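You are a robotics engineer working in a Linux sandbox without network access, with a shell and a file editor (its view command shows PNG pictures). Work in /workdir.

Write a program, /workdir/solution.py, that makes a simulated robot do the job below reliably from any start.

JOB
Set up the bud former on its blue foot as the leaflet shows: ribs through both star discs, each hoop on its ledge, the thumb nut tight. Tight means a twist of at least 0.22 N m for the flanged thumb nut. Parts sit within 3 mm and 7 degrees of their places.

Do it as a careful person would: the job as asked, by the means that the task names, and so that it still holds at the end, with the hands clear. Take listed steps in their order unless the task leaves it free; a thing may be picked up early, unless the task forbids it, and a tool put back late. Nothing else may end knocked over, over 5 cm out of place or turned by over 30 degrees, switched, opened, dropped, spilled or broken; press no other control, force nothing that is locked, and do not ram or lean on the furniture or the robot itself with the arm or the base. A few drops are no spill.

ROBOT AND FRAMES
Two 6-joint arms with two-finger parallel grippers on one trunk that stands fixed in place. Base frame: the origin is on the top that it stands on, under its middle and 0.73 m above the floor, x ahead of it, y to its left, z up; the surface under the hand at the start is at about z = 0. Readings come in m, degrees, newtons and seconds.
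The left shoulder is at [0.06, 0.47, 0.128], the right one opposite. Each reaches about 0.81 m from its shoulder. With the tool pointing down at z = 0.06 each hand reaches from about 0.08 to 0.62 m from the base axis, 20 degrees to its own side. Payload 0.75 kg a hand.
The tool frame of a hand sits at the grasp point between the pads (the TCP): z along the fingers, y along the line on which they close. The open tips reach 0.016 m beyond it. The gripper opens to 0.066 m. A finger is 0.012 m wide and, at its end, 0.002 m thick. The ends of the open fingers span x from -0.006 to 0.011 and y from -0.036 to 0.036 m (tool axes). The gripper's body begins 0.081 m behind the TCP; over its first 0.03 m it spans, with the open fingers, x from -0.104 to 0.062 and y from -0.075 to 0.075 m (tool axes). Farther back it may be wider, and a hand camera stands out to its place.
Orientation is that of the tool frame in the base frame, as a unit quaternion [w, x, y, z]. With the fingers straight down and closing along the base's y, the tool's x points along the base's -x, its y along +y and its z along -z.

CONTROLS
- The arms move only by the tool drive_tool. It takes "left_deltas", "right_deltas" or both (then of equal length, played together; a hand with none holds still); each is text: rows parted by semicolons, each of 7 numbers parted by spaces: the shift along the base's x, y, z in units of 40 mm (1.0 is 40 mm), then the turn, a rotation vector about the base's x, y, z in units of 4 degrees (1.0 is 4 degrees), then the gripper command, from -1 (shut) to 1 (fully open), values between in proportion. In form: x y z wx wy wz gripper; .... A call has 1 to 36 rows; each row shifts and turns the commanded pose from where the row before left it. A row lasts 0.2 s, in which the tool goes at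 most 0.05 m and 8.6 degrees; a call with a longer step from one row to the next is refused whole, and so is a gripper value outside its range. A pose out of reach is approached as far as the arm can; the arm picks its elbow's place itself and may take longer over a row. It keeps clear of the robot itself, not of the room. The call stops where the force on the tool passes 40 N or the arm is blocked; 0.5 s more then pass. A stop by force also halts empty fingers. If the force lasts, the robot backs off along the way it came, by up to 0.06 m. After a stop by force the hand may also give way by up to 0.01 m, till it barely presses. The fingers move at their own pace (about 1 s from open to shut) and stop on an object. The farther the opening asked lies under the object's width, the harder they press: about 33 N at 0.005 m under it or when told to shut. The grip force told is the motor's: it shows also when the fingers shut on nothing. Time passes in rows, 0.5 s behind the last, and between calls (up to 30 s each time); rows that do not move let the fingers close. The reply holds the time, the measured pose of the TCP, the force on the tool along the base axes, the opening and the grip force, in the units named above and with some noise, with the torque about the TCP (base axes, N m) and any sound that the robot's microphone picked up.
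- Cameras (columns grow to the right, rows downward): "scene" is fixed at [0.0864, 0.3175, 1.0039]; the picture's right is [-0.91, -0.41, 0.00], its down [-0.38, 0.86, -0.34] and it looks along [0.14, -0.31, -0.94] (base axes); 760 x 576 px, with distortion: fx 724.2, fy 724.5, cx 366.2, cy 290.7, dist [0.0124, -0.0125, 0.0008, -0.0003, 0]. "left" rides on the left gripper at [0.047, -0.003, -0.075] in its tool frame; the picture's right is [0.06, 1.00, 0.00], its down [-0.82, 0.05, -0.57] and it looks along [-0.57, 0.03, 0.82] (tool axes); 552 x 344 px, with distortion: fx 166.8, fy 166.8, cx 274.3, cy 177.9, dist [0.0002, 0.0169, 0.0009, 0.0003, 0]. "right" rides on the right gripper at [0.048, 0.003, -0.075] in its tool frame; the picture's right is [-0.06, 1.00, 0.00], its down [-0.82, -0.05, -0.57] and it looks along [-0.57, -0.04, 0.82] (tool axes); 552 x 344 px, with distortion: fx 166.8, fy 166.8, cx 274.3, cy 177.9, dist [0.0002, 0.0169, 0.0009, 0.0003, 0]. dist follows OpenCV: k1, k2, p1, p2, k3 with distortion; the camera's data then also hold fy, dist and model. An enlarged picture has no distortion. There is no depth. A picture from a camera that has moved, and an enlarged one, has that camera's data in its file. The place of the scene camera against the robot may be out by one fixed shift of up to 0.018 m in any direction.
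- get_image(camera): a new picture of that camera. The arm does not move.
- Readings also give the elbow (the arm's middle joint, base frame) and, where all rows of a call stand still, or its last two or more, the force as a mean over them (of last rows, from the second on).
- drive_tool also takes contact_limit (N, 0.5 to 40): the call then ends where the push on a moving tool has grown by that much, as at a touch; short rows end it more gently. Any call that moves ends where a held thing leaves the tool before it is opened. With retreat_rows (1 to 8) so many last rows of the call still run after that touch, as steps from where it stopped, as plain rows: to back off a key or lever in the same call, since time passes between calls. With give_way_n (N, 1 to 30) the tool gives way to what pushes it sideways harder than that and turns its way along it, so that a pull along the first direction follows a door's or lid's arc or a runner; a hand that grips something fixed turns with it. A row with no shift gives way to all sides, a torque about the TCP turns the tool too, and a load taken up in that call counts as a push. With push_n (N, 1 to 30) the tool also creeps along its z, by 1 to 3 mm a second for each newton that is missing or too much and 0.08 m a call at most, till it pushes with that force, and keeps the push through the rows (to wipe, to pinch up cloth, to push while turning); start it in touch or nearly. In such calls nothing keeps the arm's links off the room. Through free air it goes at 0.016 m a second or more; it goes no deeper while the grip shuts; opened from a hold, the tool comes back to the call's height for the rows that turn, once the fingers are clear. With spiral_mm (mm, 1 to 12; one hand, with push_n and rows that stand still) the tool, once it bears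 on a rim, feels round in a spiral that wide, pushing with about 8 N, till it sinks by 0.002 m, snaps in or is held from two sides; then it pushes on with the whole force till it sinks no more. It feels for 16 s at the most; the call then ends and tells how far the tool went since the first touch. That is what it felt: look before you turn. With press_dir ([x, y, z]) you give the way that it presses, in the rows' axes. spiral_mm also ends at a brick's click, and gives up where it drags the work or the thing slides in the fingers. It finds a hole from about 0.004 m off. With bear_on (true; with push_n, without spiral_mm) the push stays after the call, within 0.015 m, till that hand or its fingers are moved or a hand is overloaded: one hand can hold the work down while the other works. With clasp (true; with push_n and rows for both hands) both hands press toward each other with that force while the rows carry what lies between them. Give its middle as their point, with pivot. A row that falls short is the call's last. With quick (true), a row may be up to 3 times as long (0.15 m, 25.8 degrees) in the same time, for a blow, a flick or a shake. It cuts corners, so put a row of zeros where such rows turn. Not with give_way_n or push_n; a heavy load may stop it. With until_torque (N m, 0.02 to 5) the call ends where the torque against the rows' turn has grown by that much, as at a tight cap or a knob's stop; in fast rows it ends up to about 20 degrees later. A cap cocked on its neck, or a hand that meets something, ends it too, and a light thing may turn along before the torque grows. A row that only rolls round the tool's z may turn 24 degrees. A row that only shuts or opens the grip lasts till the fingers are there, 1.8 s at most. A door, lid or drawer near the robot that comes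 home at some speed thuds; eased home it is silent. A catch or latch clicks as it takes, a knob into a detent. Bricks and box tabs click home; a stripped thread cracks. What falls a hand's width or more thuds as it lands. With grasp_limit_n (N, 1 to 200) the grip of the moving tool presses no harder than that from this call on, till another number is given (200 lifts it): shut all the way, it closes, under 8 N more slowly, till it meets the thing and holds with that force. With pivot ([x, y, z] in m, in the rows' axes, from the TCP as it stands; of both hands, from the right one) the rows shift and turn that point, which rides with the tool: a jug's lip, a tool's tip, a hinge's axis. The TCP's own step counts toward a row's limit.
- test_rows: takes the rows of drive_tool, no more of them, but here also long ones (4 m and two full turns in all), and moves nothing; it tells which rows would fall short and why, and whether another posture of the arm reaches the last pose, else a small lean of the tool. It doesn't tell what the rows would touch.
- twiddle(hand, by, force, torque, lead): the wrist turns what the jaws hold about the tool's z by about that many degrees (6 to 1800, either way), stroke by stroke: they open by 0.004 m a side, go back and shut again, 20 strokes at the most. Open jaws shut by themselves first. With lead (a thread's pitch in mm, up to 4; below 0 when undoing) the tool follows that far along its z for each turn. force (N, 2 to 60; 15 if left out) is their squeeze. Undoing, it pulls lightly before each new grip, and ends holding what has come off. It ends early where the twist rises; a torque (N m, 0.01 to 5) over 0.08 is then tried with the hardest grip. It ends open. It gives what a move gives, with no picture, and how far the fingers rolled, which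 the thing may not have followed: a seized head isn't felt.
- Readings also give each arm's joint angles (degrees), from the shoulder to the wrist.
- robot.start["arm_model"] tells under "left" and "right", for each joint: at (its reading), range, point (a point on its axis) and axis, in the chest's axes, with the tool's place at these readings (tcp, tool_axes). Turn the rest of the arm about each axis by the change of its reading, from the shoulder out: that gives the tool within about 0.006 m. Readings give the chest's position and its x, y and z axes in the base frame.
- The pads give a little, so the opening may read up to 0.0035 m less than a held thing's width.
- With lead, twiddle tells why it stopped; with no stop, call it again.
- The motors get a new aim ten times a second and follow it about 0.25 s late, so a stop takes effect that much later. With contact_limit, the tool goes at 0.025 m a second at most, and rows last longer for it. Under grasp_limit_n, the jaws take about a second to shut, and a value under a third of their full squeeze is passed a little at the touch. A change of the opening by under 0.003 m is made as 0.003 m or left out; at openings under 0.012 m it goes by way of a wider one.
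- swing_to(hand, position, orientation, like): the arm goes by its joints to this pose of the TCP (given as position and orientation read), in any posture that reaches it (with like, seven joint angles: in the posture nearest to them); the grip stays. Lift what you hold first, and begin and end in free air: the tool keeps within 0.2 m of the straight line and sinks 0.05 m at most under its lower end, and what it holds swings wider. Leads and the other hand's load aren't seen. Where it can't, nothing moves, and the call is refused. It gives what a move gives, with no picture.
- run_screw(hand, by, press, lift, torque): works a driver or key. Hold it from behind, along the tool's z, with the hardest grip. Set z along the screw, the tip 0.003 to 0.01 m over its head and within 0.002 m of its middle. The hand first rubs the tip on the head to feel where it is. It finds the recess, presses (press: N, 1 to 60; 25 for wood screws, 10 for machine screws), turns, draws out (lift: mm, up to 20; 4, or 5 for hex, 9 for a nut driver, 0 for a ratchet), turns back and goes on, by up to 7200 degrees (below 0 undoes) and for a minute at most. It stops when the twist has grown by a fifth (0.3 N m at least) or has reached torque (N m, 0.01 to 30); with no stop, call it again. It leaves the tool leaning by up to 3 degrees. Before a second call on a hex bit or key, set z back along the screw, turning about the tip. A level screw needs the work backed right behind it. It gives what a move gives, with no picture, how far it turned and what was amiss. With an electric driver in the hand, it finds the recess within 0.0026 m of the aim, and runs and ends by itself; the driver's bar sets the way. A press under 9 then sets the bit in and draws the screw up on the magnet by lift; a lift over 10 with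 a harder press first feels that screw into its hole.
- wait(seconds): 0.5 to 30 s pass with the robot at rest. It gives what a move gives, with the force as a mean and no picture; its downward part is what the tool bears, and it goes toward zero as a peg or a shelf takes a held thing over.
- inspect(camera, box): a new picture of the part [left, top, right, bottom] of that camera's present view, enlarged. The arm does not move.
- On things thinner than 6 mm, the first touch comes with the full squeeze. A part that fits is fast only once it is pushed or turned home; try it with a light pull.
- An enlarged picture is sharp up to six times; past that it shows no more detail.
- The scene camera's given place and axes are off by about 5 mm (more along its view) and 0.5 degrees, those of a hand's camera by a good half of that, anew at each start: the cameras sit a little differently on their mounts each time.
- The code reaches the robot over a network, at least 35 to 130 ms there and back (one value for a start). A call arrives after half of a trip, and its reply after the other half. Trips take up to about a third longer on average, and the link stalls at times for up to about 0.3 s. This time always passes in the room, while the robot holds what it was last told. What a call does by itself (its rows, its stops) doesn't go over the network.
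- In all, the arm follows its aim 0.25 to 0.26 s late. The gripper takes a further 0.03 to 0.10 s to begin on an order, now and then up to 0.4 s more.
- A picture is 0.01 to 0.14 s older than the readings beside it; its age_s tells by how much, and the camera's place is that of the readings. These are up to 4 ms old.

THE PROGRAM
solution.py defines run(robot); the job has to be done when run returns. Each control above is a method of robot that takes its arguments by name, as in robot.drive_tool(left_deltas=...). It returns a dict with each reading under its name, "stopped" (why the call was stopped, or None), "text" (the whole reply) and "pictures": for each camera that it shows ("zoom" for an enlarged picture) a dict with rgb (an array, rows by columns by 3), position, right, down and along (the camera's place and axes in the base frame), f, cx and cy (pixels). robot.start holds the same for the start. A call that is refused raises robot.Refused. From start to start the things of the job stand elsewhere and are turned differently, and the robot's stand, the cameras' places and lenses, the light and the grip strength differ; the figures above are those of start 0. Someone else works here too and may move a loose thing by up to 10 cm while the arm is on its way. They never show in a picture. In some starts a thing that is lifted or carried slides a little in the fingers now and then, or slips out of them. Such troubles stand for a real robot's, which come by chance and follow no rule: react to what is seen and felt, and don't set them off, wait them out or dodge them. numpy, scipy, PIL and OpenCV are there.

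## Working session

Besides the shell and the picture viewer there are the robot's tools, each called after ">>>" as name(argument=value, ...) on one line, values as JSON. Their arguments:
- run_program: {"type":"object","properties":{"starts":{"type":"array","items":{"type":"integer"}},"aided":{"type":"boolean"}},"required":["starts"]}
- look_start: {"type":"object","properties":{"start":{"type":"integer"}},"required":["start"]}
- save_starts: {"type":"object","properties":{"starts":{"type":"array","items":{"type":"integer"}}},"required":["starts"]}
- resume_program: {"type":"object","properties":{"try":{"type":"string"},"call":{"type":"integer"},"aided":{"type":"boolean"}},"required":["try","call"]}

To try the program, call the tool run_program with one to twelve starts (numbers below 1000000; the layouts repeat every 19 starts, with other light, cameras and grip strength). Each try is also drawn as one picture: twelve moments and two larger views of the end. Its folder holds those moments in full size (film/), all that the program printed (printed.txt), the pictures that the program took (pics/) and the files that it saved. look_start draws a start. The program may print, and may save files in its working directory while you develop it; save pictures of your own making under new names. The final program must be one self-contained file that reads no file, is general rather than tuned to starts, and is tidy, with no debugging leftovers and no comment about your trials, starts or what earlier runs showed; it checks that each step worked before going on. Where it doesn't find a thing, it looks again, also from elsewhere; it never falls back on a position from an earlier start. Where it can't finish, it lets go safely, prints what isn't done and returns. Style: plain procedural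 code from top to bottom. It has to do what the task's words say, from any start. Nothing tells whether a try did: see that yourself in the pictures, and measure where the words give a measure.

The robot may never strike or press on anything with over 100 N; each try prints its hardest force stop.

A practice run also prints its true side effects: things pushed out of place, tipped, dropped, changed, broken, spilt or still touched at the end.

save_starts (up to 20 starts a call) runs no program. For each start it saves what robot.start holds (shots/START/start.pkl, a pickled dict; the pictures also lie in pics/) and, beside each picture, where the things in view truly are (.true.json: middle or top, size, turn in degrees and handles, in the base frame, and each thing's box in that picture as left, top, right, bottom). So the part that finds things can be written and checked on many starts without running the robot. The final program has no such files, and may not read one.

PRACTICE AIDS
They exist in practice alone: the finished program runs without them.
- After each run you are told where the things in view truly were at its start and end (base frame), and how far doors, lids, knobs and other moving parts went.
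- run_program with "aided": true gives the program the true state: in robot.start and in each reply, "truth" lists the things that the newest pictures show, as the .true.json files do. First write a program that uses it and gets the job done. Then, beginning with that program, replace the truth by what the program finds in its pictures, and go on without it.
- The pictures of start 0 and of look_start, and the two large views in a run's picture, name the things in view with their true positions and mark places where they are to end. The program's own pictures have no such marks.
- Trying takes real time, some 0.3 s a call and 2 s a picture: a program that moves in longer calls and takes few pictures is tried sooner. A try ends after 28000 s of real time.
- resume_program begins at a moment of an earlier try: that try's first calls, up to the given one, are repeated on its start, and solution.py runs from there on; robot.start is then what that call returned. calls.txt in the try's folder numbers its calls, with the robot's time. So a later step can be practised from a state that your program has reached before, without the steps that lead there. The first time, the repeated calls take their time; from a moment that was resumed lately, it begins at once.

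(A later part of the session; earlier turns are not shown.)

View /workdir/v/a.png

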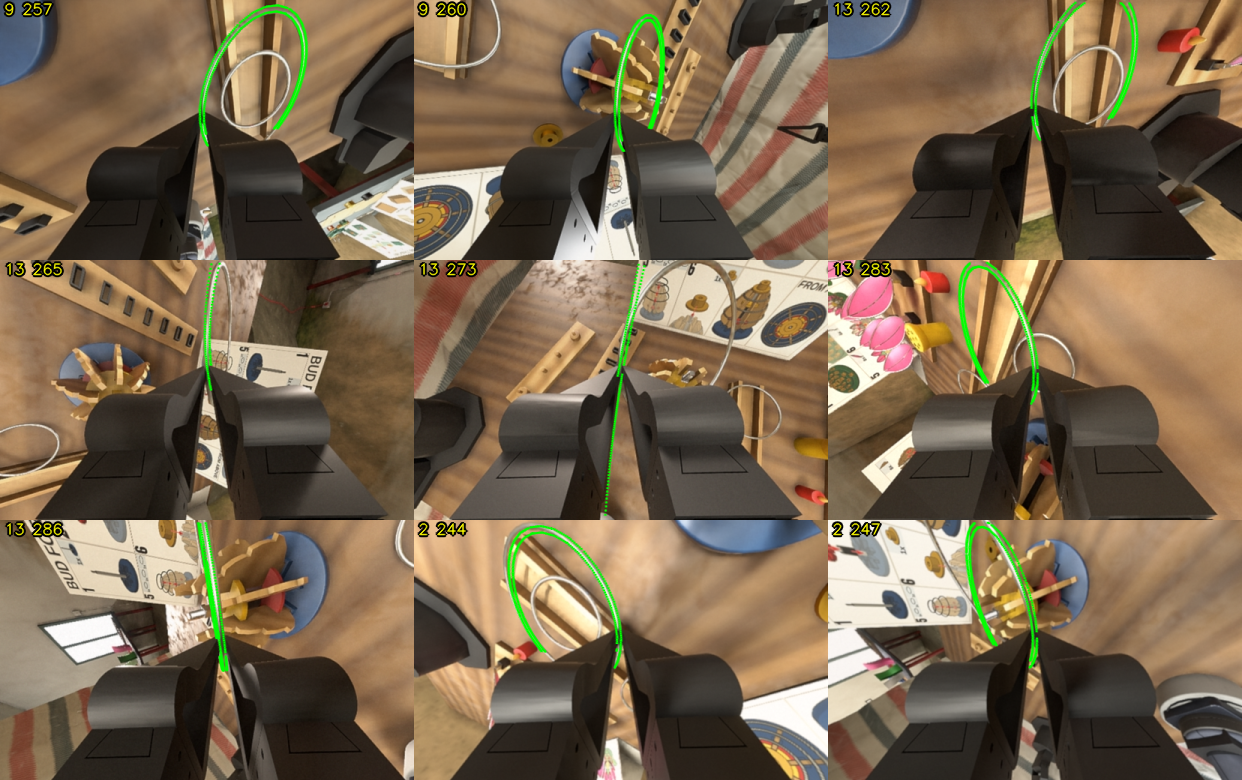

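```bash
cd /workdir && ls && wc -l src/*.py && cat src/a_geo.py src/c_parts.py src/d_arm.py
```

```text
__pycache__
build.sh
dev.py
dry.py
exp.py
exp_rib.py
exp_t.py
lg.sh
lib0.py
mont.py
mv.py
pics
runs
shots
sm.py
solution.py
src
src_v1
src_v2
src_v3
start0
sv.py
t1.py
t10.py
t11.py
t12.py
t13.py
t14.py
t15.py
t16.py
t17.py
t18.py
t19.py
t2.py
t20.py
t21.py
t22.py
t23.py
t24.py
t25.py
t26.py
t27.py
t28.py
t29.py
t3.py
t30.py
t31.py
t32.py
t33.py
t34.py
t35.py
t36.py
t37.py
t38.py
t4.py
t5.py
t6.py
t7.py
t8.py
t9.py
v
  164 src/a_geo.py
  177 src/b_fit.py
  128 src/c_parts.py
   95 src/d_arm.py
  221 src/e_move.py
  121 src/f_look.py
  237 src/g_find.py
  144 src/h_plan.py
  187 src/i_act.py
  244 src/j_set.py
   82 src/k_run.py
  119 src/z_debug.py
 1919 total
from itertools import product

import cv2
import numpy as np
from scipy.optimize import least_squares
from scipy.spatial import ConvexHull
from scipy.spatial.transform import Rotation

# Lengths are in millimetres and angles in degrees. A pose is a 4 x 4 matrix.

X, Y, Z = np.eye(3)
SAME = np.eye(4)


# ---------------------------------------------------------------- poses

def pose(shift=(0, 0, 0), turn=(0, 0, 0)):
    T = np.eye(4)
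    T[:3, :3] = cv2.Rodrigues(np.radians(np.array(turn, float)))[0]
    T[:3, 3] = shift
    return T


def spin(angle):
    return pose(turn=(0, 0, angle))


def inv(T):
    return np.linalg.inv(T)


def apply(T, points):
    return np.asarray(points, float) @ T[:3, :3].T + T[:3, 3]


def turn_of(T):
    axis = np.array([T[2, 1] - T[1, 2], T[0, 2] - T[2, 0], T[1, 0] - T[0, 1]]) / 2
    return np.degrees(axis if norm(axis) < 1e-3 and np.trace(T) > 3 else cv2.Rodrigues(T[:3, :3].copy())[0][:, 0])


def dot(a, b):
    return np.einsum("...i,...i->...", a, b)


def norm(v):
    return np.sqrt(dot(v, v))


def unit(v):
    return v / np.maximum(norm(v), 1e-9)[..., None]


def azimuth(v):
    return np.degrees(np.arctan2(v[1], v[0]))


def heading(angle):
    return np.array([np.cos(np.radians(angle)), np.sin(np.radians(angle)), 0.0])


def wrap(angle, period=360):
    return (angle + period / 2) % period - period / 2


def cheapness(option):
    return option[0]


def tilt_of(T):
    return np.degrees(np.arccos(np.clip(T[2, 2], -1, 1)))


def levelled(T):
    return pose((T[0, 3], T[1, 3], 0), (0, 0, azimuth(T[:3, 0])))


def nudged(T, step):
    """T shifted by step[:3] and turned about its own origin by step[3:], in the outer frame's axes."""
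    N = pose(turn=step[3:]) @ T
    N[:3, 3] = T[:3, 3] + step[:3]
    return N


def gap(A, B):
    """The step that nudges pose A onto pose B."""
    return np.r_[B[:3, 3] - A[:3, 3], turn_of(B @ inv(A))]


# ---------------------------------------------------------------- shapes

def prism(outline, z0, z1):
    return np.array([[x, y, z] for z in (z0, z1) for x, y in outline], float)


def block(x0, x1, y0, y1, z0, z1):
    return prism([(x0, y0), (x1, y0), (x1, y1), (x0, y1)], z0, z1)


def circle(radius, sides=48, start=0):
    return [radius * heading(start + 360 * k / sides)[:2] for k in range(sides)]


def rod(radius, z0, z1, sides=32):
    return prism(circle(radius, sides), z0, z1)


def around(pieces, count):
    return [apply(spin(360 * k / count), p) for k in range(count) for p in pieces]


def shape(pieces, spacing=1.5):
    """A rigid body made of convex pieces: their bounding planes, and points on its edges and on its skin."""
    planes, rows, skin = [], [], []
    for index, corners in enumerate(pieces):
        hull = ConvexHull(corners)
        planes.append(hull.equations[np.unique(hull.equations.round(4) + 0.0, axis=0, return_index=True)[1]])
        for face, neighbours in enumerate(hull.neighbors):
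            triangle = corners[hull.simplices[face]]
            count = int(norm(triangle - np.roll(triangle, 1, 0)).max() / (2.5 * spacing)) + 1
            i, j = np.triu_indices(count + 1)
            skin.append(np.stack([i, j - i, count - j], 1) @ triangle / count)
            for k, other in enumerate(neighbours):
                n1, n2 = hull.equations[face, :3], hull.equations[other, :3]
                if other > face and n1 @ n2 < 0.9995:
                    a, b = np.delete(triangle, k, 0)
                    count = max(1, round(norm(b - a) / spacing))
                    rows += [[index, *a + (b - a) * (m + 0.5) / count, *unit(b - a), *n1, *n2] for m in range(count)]
    rows, corners = np.array(rows), np.vstack(pieces)
    for index, p in enumerate(planes):
        rows = rows[((rows[:, 1:4] @ p[:, :3].T + p[:, 3]).max(1) > 0.02) | (rows[:, 0] == index)]
    skin = np.vstack([corners, *skin])
    skin = skin[np.unique((skin // (2.5 * spacing)).astype(int), axis=0, return_index=True)[1]]
    middle = (corners.min(0) + corners.max(0)) / 2
    return dict(planes=planes, points=rows[:, 1:4], along=rows[:, 4:7], n1=rows[:, 7:10], n2=rows[:, 10:],
                corners=corners, skin=skin, middle=middle, radius=norm(corners - middle).max())


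def hidden(points, eye, bodies):
    """Which points one of the (shape, pose) bodies hides from the eye."""
    out, rays, far = np.zeros(len(points), bool), unit(points - eye), norm(points - eye)
    for body, T in bodies:
        middle = apply(T, body["middle"]) - eye
        near = np.flatnonzero(~out & (norm(rays * np.clip(rays @ middle, 0, far)[:, None] - middle) < body["radius"]))
        ends = apply(inv(T), np.vstack([eye, points[near]])).T if len(near) else None
        for planes in body["planes"] if len(near) else ():
            heights = planes[:, :3] @ ends + planes[:, 3:] + 0.1
            start, facing = np.abs(heights[:, :1]), heights[:, 0] > 0
            cross = start / (start + np.maximum(np.sign(heights[:, :1]) * -heights[:, 1:], 1e-9))
            out[near] |= cross[facing].max(0, initial=0) + 1e-6 < cross[~facing].min(0, initial=1)
    return out


def clearance(bodies, cloud):
    """How near the (shape, pose) bodies come to the table or to a point of the cloud, 40 at the most."""
    least = 40
    for body, T in bodies:
        offset = cloud - apply(T, body["middle"])
        near = apply(inv(T), cloud[dot(offset, offset) < (body["radius"] + least) ** 2])
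        least = min(least, apply(T, body["corners"])[:, 2].min())
        for planes in body["planes"] if len(near) else ():
            least = min(least, (planes[:, :3] @ near.T + planes[:, 3:]).max(0).min())
        if least < 0:
            break
    return least


# ---------------------------------------------------------------- the parts of the kit

PLATE_TOP, SOCKET_TOP, SQUARE_TOP, ROD_TOP, RIB_TOP = 16.0, 27.9, 153.7, 172.0, 156.0
RACK_TOP, RACK_PITCH = 12.0, 36.0
RACK_MIDDLE = pose((-33, -3.5 * RACK_PITCH, RACK_TOP))


def foot_pieces():
    walls = [block(16.8, 49.5, 3.43, 6.3, PLATE_TOP, SOCKET_TOP), block(16.8, 49.5, -6.3, -3.43, PLATE_TOP, SOCKET_TOP),
             block(16.8, 19.68, -3.43, 3.43, PLATE_TOP, SOCKET_TOP), block(46.65, 49.5, -3.43, 3.43, PLATE_TOP, SOCKET_TOP)]
    tip = np.vstack([rod(3.94, SQUARE_TOP, ROD_TOP - 0.9, 24), rod(3.04, SQUARE_TOP, ROD_TOP, 24)])
    return [block(-4.82, 4.82, -4.82, 4.82, PLATE_TOP, SQUARE_TOP), tip, rod(75, 0, PLATE_TOP - 1.5, 72)] + around(walls, 8)


def disc_pieces(radius):
    """Eight teeth round a core with a square hole. The slots lie at whole multiples of 45 degrees."""
    mouth = np.degrees(np.arcsin(3.4 / radius))
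    a, b = (19.3, 3.4), apply(spin(45), (19.3, -3.4, 0))[:2]
    tooth = prism([a, *[radius * heading(t)[:2] for t in np.linspace(mouth, 45 - mouth, 6)], b], 0, 8)
    half = np.array([(5.3, 5.3), a, b, 19.3 * heading(45)[:2]])
    return around([prism([*half, *half * (1, -1)], 0, 8)], 4) + around([tooth], 8)


def rib_pieces():
    """x runs outward from the former's axis and z upward from the end of the tab."""
    outlines = [[(46, 0), (46, 14.85)], [(46, 14.85), (62.2, 26.8), (70.85, 42.2), (72, 55.2)],
                [(66.1, 55.2), (66.1, 62.5), (63.55, 76.3), (59, 89.3)],
                [(53.1, 89.3), (53.1, 95.6), (49.1, 108.6), (43.1, 119.75)], [(37.1, 119.75), (37.1, 125.6), (27.9, 140)]]
    return [np.array([(r, y, z) for r, z in [(20, o[0][1]), *o, (20, o[-1][1])] for y in (-3, 3)], float) for o in outlines]


def rack_pieces():
    """The board and sockets that the ribs come in, with the first rib's frame at the origin."""
    sockets = [block(16.5, 49.4, k * RACK_PITCH - 5.3, k * RACK_PITCH + 5.3, 0, 13.1) for k in range(8)]
    return [block(-2.8, 69, -20, 7 * RACK_PITCH + 20, -RACK_TOP, 0)] + sockets


def hoop_pieces(radius):
    wire = [(radius + r, 0, z) for r, z in circle(1.6, 8)]
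    return around([np.vstack([wire, apply(spin(10), wire)])], 36)


def grasp(point, lean, depth, flip=0, side=0):
    """The tool's pose on a part: it closes along the part's y on the point, which lies depth beyond the TCP."""
    return pose(point, (side, 0, 0)) @ pose(turn=(0, 180 - lean, 0)) @ spin(flip) @ pose((-2.5, 0, -depth))


def rests(pieces, tip, angles):
    """Poses of a part that lies on the table, tipped over by a turn and with its middle above the origin."""
    corners = apply(pose(turn=tip), np.vstack(pieces))
    low, high = corners.min(0), corners.max(0)
    return [spin(a) @ pose(-np.r_[(low + high)[:2] / 2, low[2]], tip) for a in angles]


def sleeve_kind(height):
    ends = [SAME, pose((0, 0, height), (0, 180, 0))]
    pieces = [rod(12, 0, height), rod(7.45, -0.1, height + 0.1)]
    return dict(pieces=pieces, turns=[end @ spin(a) for end in ends for a in range(0, 360, 15)],
                rests={height: [SAME], 12: rests(pieces, (0, 90, 0), range(0, 180, 12))},
                grasps=[(0.0, 24, grasp((0, 0, height - 11), lean, 8)) for lean in range(-100, 101, 10)])


def disc_kind(radius):
    """A disc is wider than the jaws, so they pinch two or three of its teeth by the outer corners."""
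    grasps = []
    for teeth in (2, 3):
        x, y, _ = radius * heading(22.5 * teeth - np.degrees(np.arcsin(3.4 / radius)))
        for lean, flip, low, turn in product(range(-10, 51, 10), (0, 180), (-2, 1.5), (0, 45)) if y < 30 else ():
            G = grasp((0, 0, 0), lean, 16, flip)
            pad = apply(G, np.vstack([np.linspace((a, 0, 16), (b, 0, -29.4), 90) for a, b in ((-2.6, -19.5), (7.6, 16.4))]))
            lift = low - pad[:, 2].min()
            front = pad[np.abs(pad[:, 2] + lift - 4) < 4, 0].max()
            cost = abs(lean - 15) / 30 + (low > 0) + 1.5 * (teeth == 3)
            grasps.append((cost, 2 * y, spin(turn + 22.5 * teeth) @ pose((2.8 - x - front, 0, lift)) @ G))
    return dict(pieces=disc_pieces(radius), turns=[spin(a) for a in range(0, 360, 90)], grasps=grasps,
                square=shape([block(-5.3, 5.3, -5.3, 5.3, 7.8, 8)], 0.5),
                rests={z + 8: [pose((0, 0, z), (0, 0, a)) for a in range(0, 45, 5)] for z in (24, 0)})


def rib_kind():
    """A rib is held by its faces, or by its edges where it lies flat."""
    grasps = [(abs(lean + 15) / 40 + (z - 70) / 80, 6, grasp((r, 0, z), lean, 8, flip))
              for (r, z), lean, flip in product(((28, 126), (33, 113), (41, 100), (49, 84), (55, 68)), range(-80, 41, 10), (0, 180))]
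    grasps += [(2, 6, grasp((29, 0, z), lean, 8, flip)) for z, lean, flip in product((126, 105), (50, 65, 80, 95), (0, 180))]
    grasps += [(5 + abs(lean) / 20, 51.5, pose((45.75, 0, 49), (side, 0, 0)) @ spin(90) @ grasp((0, 0, 0), lean, 14.7, flip))
               for side, lean, flip in product((90, -90), (-15, 0, 15), (0, 180))]
    return dict(pieces=rib_pieces(), turns=[SAME], grasps=grasps,
                rests={6: [T for side in (90, -90) for T in rests(rib_pieces(), (side, 0, 0), range(0, 360, 5))]})


def hoop_kind(radius):
    grasps = [(abs(lean) / 30 + abs(side) / 20 + (depth > 12) * 3, 4, grasp((0, radius, 0), lean, depth, flip, side))
              for lean, flip, side, depth in product(range(-30, 31, 15), (0, 180), (0, -15, -24, -33), (11.5, 15.5))]
    return dict(pieces=hoop_pieces(radius), turns=[spin(a) for a in range(0, 360, 10)],
                grasps=grasps, rests={z: [pose((0, 0, z))] for z in (30, 2)})


def nut_kind():
    """The nut is held by its knob, or by its flange where it has tipped over."""
    pieces = [rod(27, 0, 3.8), rod(15, 3.8, 20, 12), rod(4.5, -0.1, 20.1)]
    grasps = [(abs(lean) / 8, 29, spin(15) @ grasp((0, 0, 13), lean, 10)) for lean in range(-30, 31, 10)]
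    grasps += [(5, 54, grasp((0, 0, 2), lean, 9)) for lean in range(105, 256, 15)]
    return dict(pieces=pieces, turns=[spin(a) for a in range(0, 360, 30)], grasps=grasps,
                rests={4: [spin(a) for a in (0, 10, 20)], 20: rests(pieces, (0, 180, 0), [0]),
                       22: rests(pieces, (0, 126.5, 0), range(0, 360, 15))})


def make_kinds():
    """For each kind of part: its shape, the turns that map it onto itself, its ways to rest and to be held."""
    kinds = {"short sleeve": sleeve_kind(36), "long sleeve": sleeve_kind(52),
             "wide disc": disc_kind(42), "narrow disc": disc_kind(33), "rib": rib_kind(),
             "large hoop": hoop_kind(69.5), "middle hoop": hoop_kind(56.5), "small hoop": hoop_kind(40.5),
             "nut": nut_kind(), "foot": dict(pieces=foot_pieces(), square=shape(foot_pieces()[:1])),
             "rack": dict(pieces=rack_pieces(), rests={18: [spin(a) @ RACK_MIDDLE for a in range(0, 180, 2)]})}
    for kind in kinds.values():
        kind["body"] = shape(kind["pieces"])
        kind["hull"] = shape([np.vstack(kind["pieces"])], 10)
    return kinds


KINDS = make_kinds()
RIBS = [f"rib {k + 1}" for k in range(8)]
HOOPS = ["large hoop", "middle hoop", "small hoop"]
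SEAT_HEIGHTS = {"short sleeve": PLATE_TOP, "wide disc": 52, "long sleeve": 60, "narrow disc": 112, "rib": PLATE_TOP,
                "large hoop": 73, "middle hoop": 107, "small hoop": 137.5, "nut": 163.5}
LEAFLET = shape([apply(pose(turn=(0, 30.5, 0)), block(0, 1, -212, 212, 0, 300))], 5)


# ---------------------------------------------------------------- the arms' geometry

# Joints: the waist's azimuth, the upper arm's lean, the elbow's bend, and the wrist's roll, pitch and twist.
LOWEST = np.array([-125, -40, 14, -150, 16, -163])
HIGHEST = np.array([125, 78, 152, 150, 122, 163])
FRICTION = np.array([0.19, 0.67, 0.3, 0.2, 0.27, 0.25])
SAG = np.array([0, -0.95, -0.45, -0.4, -0.15, 0])
AIM_DOUBT = np.diag(np.square([8, 8, 10, 1.5, 1.5, 1.5]))
ROW_GRAIN = np.array([0.1, 0.1, 0.1, 0.01, 0.01, 0.01])
FULL_OPENING = 66.0
FINGERTIPS = np.array([2.5, 0, 16])


def finger_shape(side):
    cuts = [prism(np.array([(x0, y0), (x1, y0), (x1, y1), (x0, y1)]) * (1, side), z, z)
            for x0, x1, y0, y1, z in ((-2.6, 7.6, 0, 1.7, 16), (-19.5, 16.4, 4.8, 21.8, -29.4), (-31, 31, 7, 30, -48), (-31, 31, 9, 31, -81))]
    return shape([np.vstack(cuts[:2]), np.vstack(cuts[1:])], 3)


FINGERS = {side: finger_shape(side) for side in (1, -1)}
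GRIPPER = shape([block(-36, 36, -79, 79, -138, -77), block(-112, 66, -31, 31, -145, -72), block(-48, 48, -48, 48, -235, -135)], 4)
FOREARM = shape([block(-50, 50, -50, 50, -330, 30)], 8)

state = {}
arms = {}
things = {}
fixtures = {}
chance = np.random.default_rng(0)


def make_arm(model, chest):
    """An arm's size, and its calibration: joint offsets, the camera's offset on its mount, and the joints' sag."""
    point, tcp = np.array(model["point"]) * 1000, np.array(model["tcp"]) * 1000
    return dict(shoulder=point[1] + np.array(chest) * 1000, upper=norm(point[3] - point[1]), fore=norm(point[5] - point[3]),
                hand=norm(tcp - point[5]), cal=np.zeros(16), tips=[], doubt=AIM_DOUBT,
                grip=1.0, load=None, hold=SAME, width=FULL_OPENING)


def links(arm, q):
    """Poses of the forearm at the wrist and of the tool."""
    elbow = pose(arm["shoulder"], (0, 0, q[0])) @ pose(turn=(0, q[1], 0)) @ pose((0, 0, arm["upper"]), (0, q[2], 0))
    wrist = elbow @ pose((0, 0, arm["fore"]), (0, 0, q[3]))
    return wrist, wrist @ pose(turn=(0, q[4], 0)) @ pose((0, 0, arm["hand"]), (0, 0, q[5]))


def joints_for(arm, T):
    """Elbow-up joint angles that put the tool at T; the arm is stretched where T is out of reach."""
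    d = T[:3, 3] - arm["hand"] * T[:3, 2] - arm["shoulder"]
    a, b = arm["upper"], arm["fore"]
    c = min(max(norm(d), 50), a + b - 1e-3)
    bend = np.degrees(np.arccos((c * c - a * a - b * b) / (2 * a * b)))
    lean = np.degrees(np.arccos(unit(d)[2]) - np.arccos((a * a + c * c - b * b) / (2 * a * c)))
    W = (spin(azimuth(d)) @ pose(turn=(0, lean + bend, 0)))[:3, :3].T @ T[:3, :3]
    return np.array([azimuth(d), lean, bend, azimuth(W[:, 2]), tilt_of(W), azimuth(W[2] * (-1, 1, 0))])


def leverage(q):
    """How hard the arm's weight pulls on each joint, as a share of the most that it can."""
    lean, fore, roll, pitch = np.radians([q[1], q[1] + q[2], q[3], q[4]])
    return np.array([0, np.sin(lean), np.sin(fore), -np.sin(fore) * np.sin(roll) * np.sin(pitch),
                     np.sin(fore) * np.cos(roll) * np.cos(pitch) + np.cos(fore) * np.sin(pitch), 0])


def joint_errors(cal, q):
    """How far the joints truly are from what their motors read: a fixed offset and a sag under weight."""
    return cal[:6] + np.r_[0, cal[12:], 0] * leverage(q)


def tool_at(arm, q):
    """Where the tool truly is when the motors read q."""
    return links(arm, q + joint_errors(arm["cal"], q))[1]


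def joints_to(arm, T):
    """What the motors must read for the tool to be truly at T."""
    q = joints_for(arm, T)
    return q - joint_errors(arm["cal"], q - arm["cal"][:6])


def strain(arm, q):
    """How awkward a posture is; endless beyond the joints' ranges or with the elbow out to the side of the table."""
    spare = np.minimum(q - LOWEST, HIGHEST - q)
    sideways = arm["upper"] * np.sin(np.radians(q[1] - 11)) * np.sin(np.radians(q[0])) * np.sign(arm["shoulder"][1])
    return np.inf if spare.min() < 0 or sideways > 60 else np.exp(-spare / 12).sum() + (q[3] / 120) ** 2


def hand_solids(tool, opening):
    return [(body, tool @ pose((0, side * opening / 2, 0))) for side, body in FINGERS.items()] + [(GRIPPER, tool)]


def solids(arm, q, opening):
    wrist, tool = links(arm, q + joint_errors(arm["cal"], q))
    return hand_solids(tool, opening) + [(FOREARM, wrist)]
```

```bash
cd /workdir && cat src/e_move.py src/f_look.py
```

```text
# ---------------------------------------------------------------- moving the arms

class Trouble(Exception):
    """A step did not come out as it should."""


def other(hand):
    return "right" if hand == "left" else "left"


def read_pose(hand):
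    w, x, y, z = state["readings"][hand + "_orientation"]
    return pose(np.array(state["readings"][hand + "_position"]) * 1000, Rotation.from_quat([x, y, z, w]).as_rotvec(degrees=True))


def joints_now(hand):
    return joints_for(arms[hand], read_pose(hand))


def tool_pose(hand):
    return tool_at(arms[hand], joints_now(hand))


def opening_now(hand):
    return state["readings"][hand + "_grip_width"] * 1000


def play(hand, steps, **options):
    """Drive the hand by the steps, one row each."""
    arm = arms[hand]
    for first in range(0, len(steps), 36):
        rows = ["%.5f %.5f %.5f %.5f %.5f %.5f %.3f" % (*s[:3] / 40, *s[3:] / 4, arm["grip"]) for s in steps[first:first + 36]]
        reply = state["robot"].drive_tool(**{hand + "_deltas": "; ".join(rows)}, **options)
        state["readings"].update(reply)
        if reply["stopped"]:
            forget_aim(hand)
            raise Trouble(f"the {hand} hand was stopped: {reply['stopped']}")


def drive(hand, path, **options):
    """Command the motors through the joint angles of the path, in steps as fine as the rows can be."""
    arm, steps = arms[hand], []
    for q in path:
        T = links(arm, q)[1]
        whole = gap(arm["aim"], T)
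        for left in range(int(max(norm(whole[:3]) / 45, norm(whole[3:]) / 8)) + 1, 0, -1):
            steps.append(np.round(gap(arm["aim"], T) / left / ROW_GRAIN) * ROW_GRAIN)
            arm["aim"] = nudged(arm["aim"], steps[-1])
    play(hand, steps, **options)


def lag(q, way):
    """How far each motor trails its command in a posture while it turns that way, by weight and by friction."""
    load = leverage(q)
    sag = SAG * (load + (0, 0.85 * load[2], 0, 0, 0, 0))
    return sag + way * FRICTION * (1 + 0.55 * np.abs(sag))


def forget_aim(hand):
    """Where the command is not known, take it that the arm rests just behind it."""
    q = joints_now(hand)
    arms[hand].update(aim=links(arms[hand], q + lag(q, 0))[1], doubt=AIM_DOUBT)


def correct_aim(hand, goal, moved):
    """After a move in free air, what the moving joints missed tells where the command really is."""
    arm, q = arms[hand], joints_now(hand)
    miss, T = (q - goal)[moved], links(arm, q)[1]
    H = np.transpose([10 * (joints_for(arm, pose(d[:3]) @ T @ pose(turn=d[3:])) - q) for d in np.eye(6) / 10])[moved]
    P = arm["doubt"] + 0.001 * AIM_DOUBT
    gain = P @ H.T @ np.linalg.inv(H @ P @ H.T + (0.04 + max(np.abs(miss).max() - 1, 0) ** 2) * np.eye(len(H)))
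    fix = gain @ miss
    arm.update(aim=pose(fix[:3]) @ arm["aim"] @ pose(turn=fix[3:]), doubt=P - gain @ H @ P)


def follow(hand, path, free=True):
    """Follow the path and come to rest at its end. Each joint is led by as much as it trails its command."""
    ways, before = np.clip(np.diff(path, axis=0) / 0.025, -1, 1), joints_now(hand)
    rows = [q + lag(q, way) for q, way in zip(path[1:], ways)]
    drive(hand, rows + [rows[-1]] * 2 + [path[-1] + lag(path[-1], 0)])
    moved = (np.abs(ways[-4:].mean(0)) == 1) & (np.abs(joints_now(hand) - before) > 0.5)
    if free and moved.any():
        correct_aim(hand, path[-1], moved)


def line(hand, A, B, pace):
    step = gap(A, B)
    count = int(max(norm(step[:3]) / pace, norm(step[3:]) / 3)) + 1
    return [joints_to(arms[hand], nudged(A, step * k / count)) for k in range(count + 1)]


def glide(hand, T, pace=6, free=True):
    """Move the tool straight to T by pace millimetres a row."""
    follow(hand, line(hand, tool_pose(hand), T, pace), free)


def land(hand, T, within, back, point=(0, 0, 0)):
    """Glide to T. The joints stick in short moves, so after a miss at the given point of the tool, go back and return."""
    for tries_left in range(5, -1, -1):
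        glide(hand, T, 3)
        miss = apply(inv(T) @ tool_pose(hand), point) - point
        log("land", miss, gap(T, tool_pose(hand))[3:])
        if (np.abs(miss) < within).all() or not tries_left:
            return
        glide(hand, back, 4, False)


def set_jaws(hand, opening):
    arms[hand]["grip"] = np.clip(2 * opening / FULL_OPENING - 1, -1, 1)
    play(hand, [np.zeros(6)])


def body_of(name):
    return KINDS[things[name]["kind"]]["body"]


def part_pose(hand):
    return tool_pose(hand) @ arms[hand]["hold"]


def on_foot(T):
    return things["foot"]["T"] @ T


def bodies(without=()):
    """Shape and pose of each part whose place is known, those in a hand included."""
    for hand, arm in arms.items():
        if arm["load"]:
            things[arm["load"]]["T"] = part_pose(hand)
    for thing in things.values():
        if thing["seat"] is not None:
            thing["T"] = on_foot(thing["seat"])
    return [(body_of(name), t["T"]) for name, t in things.items() if t["T"] is not None and name not in without]


def obstacles(hand, without=(), other_hand=True):
    """Points on all that the hand must not touch."""
    solid = [*bodies([*without, arms[hand]["load"]]), *fixtures.values()]
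    if other_hand:
        solid += solids(arms[other(hand)], joints_now(other(hand)), opening_now(other(hand)))
    return np.vstack([apply(T, body["skin"]) for body, T in solid])


def room(hand, q, cloud):
    """The clearance of the hand and its load in a posture."""
    arm = arms[hand]
    load = [(KINDS[things[arm["load"]]["kind"]]["hull"], tool_at(arm, q) @ arm["hold"])] if arm["load"] else []
    return clearance(load + solids(arm, q, opening_now(hand)), cloud)


def spaced(arm, stops, pace):
    """Joint angles through the stops, about pace millimetres apart at the hand."""
    path = [stops[0]]
    for a, b in zip(stops, stops[1:]):
        places = [tool_at(arm, q) for q in np.linspace(a, b, 5)]
        steps = np.array([gap(A, B) for A, B in zip(places, places[1:])])
        length = max(norm(steps[:, :3]).sum(), 4 * norm(steps[:, 3:]).sum(), 4 * np.abs(b - a).max())
        path += list(np.linspace(a, b, int(length / pace) + 2)[1:])
    return path


def raised(arm, q, shift):
    """A posture with the hand shifted as far as the arm reaches."""
    T = pose(shift) @ tool_at(arm, q)
    wrist = T[:3, 3] - arm["hand"] * T[:3, 2] - arm["shoulder"]
    high = joints_to(arm, pose(unit(wrist) * min(0, 590 - norm(wrist))) @ T)
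    high[5] = q[5] + wrap(high[5] - q[5])
    return np.clip(high, LOWEST + 1, HIGHEST - 1)


def route(hand, goal):
    """Postures on a way to the goal that keeps clear of everything. Branches grow from both ends, upward at first."""
    arm, start, cloud = arms[hand], joints_now(hand), obstacles(hand)
    ends = [(room(hand, q, cloud), tool_at(arm, q)) for q in (start, goal)]

    def clear(q, margin):
        away = [(space, gap(T, tool_at(arm, q))) for space, T in ends]
        needed = min(margin, *[space - 1.5 + 0.12 * max(norm(d[:3]) + norm(d[3:]) - 20, 0) for space, d in away])
        return (strain(arm, np.clip(q, LOWEST, HIGHEST)) < np.inf or np.abs(q - start).max() < 8) and room(hand, q, cloud) >= needed

    def joined(a, b, margin):
        return all(clear(q, margin) for q in chance.permutation(spaced(arm, [a, b], 12)))

    for margin in (20, 12, 7):
        trees = [[start]], [[goal]]
        for k in range(240):
            tree, branch = trees[k % 2], trees[k % 2][0]
            if k < 12:
                q = raised(arm, branch[0], (0, 0, (0, 30, 60, 100, 150, 200)[k // 2]))
            else:
                branch = tree[chance.integers(len(tree))]
                twisted = branch[-1] + chance.normal(0, (0, 0, 0, 8, 8, 15)) * (k // 2 % 3)
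                q = raised(arm, twisted, chance.uniform((-70, -70, 0), (70, 70, 110)))
            if joined(branch[-1], q, margin):
                tree.append(branch + [q] * (k > 1))
                for far in sorted(trees[1 - k % 2], key=lambda b: norm(b[-1] - q))[:7]:
                    if joined(q, far[-1], margin):
                        return (tree[-1] + far[::-1])[::-1 if k % 2 else 1]
    raise Trouble(f"no free way for the {hand} hand")


def travel(hand, goal):
    """Go to a posture by a free way, slowly at its two ends."""
    path = spaced(arms[hand], route(hand, goal), 7)
    picked, k = [], 0
    while k < len(path) - 1:
        picked.append(path[k])
        k += min(4, 1 + min(k, len(path) - k - 1) // 5)
    follow(hand, picked + [goal])
    if np.abs(joints_now(hand) - goal).max() > 1.5:
        forget_aim(hand)


def park(hand):
    """Bring the hand to rest high above its own side of the table."""
    arm = arms[hand]
    goal = joints_to(arm, pose(arm["shoulder"] + (290, 0, 120), (0, 165, 0)))
    if np.abs(goal - joints_now(hand)).max() > 5:
        travel(hand, goal)


# ---------------------------------------------------------------- cameras and calibration

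def eye_pose(arm, q, cal):
    return links(arm, q + joint_errors(cal, q))[1] @ pose(cal[6:9], cal[9:12]) @ arm["mount"]


def picture(camera, points, margin=0):
    """A new view, enlarged to the points and a margin of millimetres round them."""
    whole = dict(state["lenses"][camera])
    if camera in arms:
        whole["T"] = eye_pose(arms[camera], joints_now(camera), arms[camera]["cal"])
    size = np.array(whole["rgb"].shape[1::-1])
    points = np.vstack([np.array(points) + margin * s * whole["T"][:3, k] for s in (-1, 1) for k in (0, 1)])
    uv = np.clip(project(whole, points), 0, size)
    span = np.round(size * np.clip((np.ptp(uv, axis=0) / size).max(), 1 / 6, 1))
    corner = np.clip(np.round((uv.min(0) + uv.max(0) - span) / 2), 0, size - span)
    view = make_view(state["robot"].inspect(camera=camera, box=[int(v) for v in [*corner, *corner + span]])["pictures"]["zoom"])
    view["fingers"] = [b for hand in arms for b in solids(arms[hand], joints_now(hand), opening_now(hand))[:2 if hand == camera else 4]]
    if camera in arms:
        arm = arms[camera]
        view["q"] = joints_for(arm, view["T"] @ inv(arm["mount"]))
        view["T"] = eye_pose(arm, view["q"], arm["cal"])
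    else:
        view["T"] = whole["T"]
    return view


def sight_fingers(hand):
    """Note where the camera sees the point between its own fingertips."""
    arm, T = arms[hand], tool_pose(hand)
    view = dict(picture(hand, apply(T, block(-15, 15, -45, 45, -10, 18))), fingers=())
    parts = [(body, pose((0, side * (opening_now(hand) + 1) / 2, 0))) for side, body in FINGERS.items()]
    T, share, _ = match(view, parts, [T], 40, (3, 3, 3, 0.3, 0.3, 0.3))
    log("tips", share, apply(inv(tool_pose(hand)) @ T, FINGERTIPS) - FINGERTIPS)
    if share > 0.75:
        arm["tips"].append(apply(arm["mount"] @ inv(view["T"]) @ T, FINGERTIPS))


def calibrate(hand, view, T, cov):
    """Add a sighting of the foot, and fit both arms' calibration and the foot's place to all sightings so far."""
    cov = cov + np.diag(np.square([0.3, 0.3, 0.3, 0.08, 0.08, 0.08]))
    state["sightings"].append((hand, view["q"], inv(view["T"]) @ T, np.linalg.cholesky(np.linalg.inv(cov)).T))
    spread = np.tile([3, 1, 1, 4, 3, 3, 3, 3, 3, 0.3, 0.3, 0.3, 0.4, 0.4, 0.4, 0.6], 2)
    F = things["foot"]["T"]

    def misses(x):
        foot, cal = pose((x[32], x[33], 0), (0, 0, x[34])), dict(zip(arms, (x[:16], x[16:32])))
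        each = [weight @ gap(foot, eye_pose(arms[h], q, cal[h]) @ seen) for h, q, seen, weight in state["sightings"]]
        each += [apply(pose(cal[h][6:9], cal[h][9:12]), tips) - FINGERTIPS for h in arms for tips in arms[h]["tips"]]
        return np.concatenate([x[:32] / spread, (x[32:34] - F[:2, 3]) / 100] + [m / (1 + m @ m / 25) ** 0.25 for m in each])

    x = least_squares(misses, np.r_[arms["left"]["cal"], arms["right"]["cal"], F[:2, 3], azimuth(F[:3, 0])], max_nfev=8).x
    arms["left"]["cal"], arms["right"]["cal"], things["foot"]["T"] = x[:16], x[16:32], pose((x[32], x[33], 0), (0, 0, x[34]))
    view["T"] = eye_pose(arms[hand], view["q"], arms[hand]["cal"])
    log("cal", hand, len(state["sightings"]), x[32:], gap(things["foot"]["T"], view["T"] @ state["sightings"][-1][2]), arms[hand]["cal"])


def gazing(arm, target, distance, turn, tilt, roll=0):
    """The tool's pose whose camera looks at the target: turned from the arm's own side, tilted from above, and rolled."""
    gaze = spin(azimuth(target - arm["shoulder"]) + turn) @ pose(turn=(0, 180 - tilt, 0)) @ spin(roll)
    return pose(target) @ gaze @ pose((0, 0, -distance), (0, 10, 0)) @ pose(-arm["mount"][:3, 3])


def vantage(hand, target, distance, turn=0, tilt=40, roll=0):
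    """A free posture whose camera looks at the target about as asked."""
    arm, cloud, options = arms[hand], obstacles(hand), []
    for far, a, b in product((1, 1.15, 1.3), range(-60, 61, 20), (-20, -10, 0, 10, 20, 30)):
        q = joints_to(arm, gazing(arm, target, far * distance, turn + a, tilt + b, roll))
        options.append((strain(arm, q) + 8 * (far - 1) + abs(a) / 30 + abs(b) / 15, q))
    for cost, q in sorted(options, key=cheapness):
        if cost < np.inf and room(hand, q, cloud) > 25:
            return q
    raise Trouble(f"the {hand} hand finds no place to look from")


def table_grid(spacing):
    """Places on that part of the table where the parts of the kit may lie."""
    back = fixtures["leaflet"][1][0, 3]
    return np.array([(x, y, 0) for x in np.arange(spacing / 2, back + 40, spacing) for y in np.arange(spacing / 2 - 320, 520, spacing)])


def sight_foot_roughly(hand):
    """The first sighting, while the hand's true direction is unknown: the foot is the large blue patch."""
    F = things["foot"]["T"]
    view = picture(hand, [F[:3, 3]], 170)
    red, green, blue = cv2.GaussianBlur(view["rgb"], (0, 0), 2).astype(np.float32).transpose(2, 0, 1)
    mask = ((blue > 1.25 * red + 5) & (blue > green)).astype(np.float32)
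    places = table_grid(6)
    plate = np.array([(x, y, PLATE_TOP) for r in (30, 50, 68) for x, y in circle(r, 12)])
    cover = sample(mask, project(view, places[:, None] + plate)).mean(1)
    place = places[cover >= 0.9 * cover.max()].mean(0)
    poses = [pose(place + far * unit(place - view["T"][:3, 3]), (0, 0, azimuth(F[:3, 0]) + a))
             for far in (-30, -15, 0, 15, 30) for a in range(-20, 21, 5)]
    T, share, _ = match(view, [(body_of("foot"), SAME)], poses, 25, (20, 20, 20, 5, 5, 5), keep=6)
    if not state["sightings"] and cover.max() > 0.3:
        things["foot"]["T"] = pose(place, (0, 0, azimuth(T[:3, 0])))
    return view, T, share


def calibrate_hand(hand):
    """Look at the foot from several sides, since the readings are off by some degrees. Returns the views."""
    foot, views = [(body_of("foot"), SAME)], []
    set_jaws(hand, FULL_OPENING)
    for turn, tilt, roll in 2 * [(0, 30, 0), (45, 40, 0), (45, 40, 45), (0, 60, 0), (-45, 40, -45), (-45, 40, 0), (0, 30, 60), (0, 30, -60)]:
        F = things["foot"]["T"]
        travel(hand, vantage(hand, F[:3, 3] + 50 * Z, 290 if views else 400, turn, tilt, roll))
        sight_fingers(hand)
        if views:
            view = picture(hand, [F[:3, 3] + 10 * Z, F[:3, 3] + 110 * Z], 80)
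            T, share, _ = match(view, foot, [F @ spin(a) for a in (-4, -2, 0, 2, 4)], 60, (12, 12, 12, 3, 3, 3), keep=5)
        else:
            view, T, share = sight_foot_roughly(hand)
        keep("cal", view, share=share, T=T)
        if share > 0.5:
            calibrate(hand, view, *fit([view], foot, T, (20, 20, 20, 5, 5, 5), (), (3, 2, 2))[::2])
            views.append(view)
        if len(views) == 7:
            return views
    raise Trouble(f"the {hand} camera does not find the foot")
```

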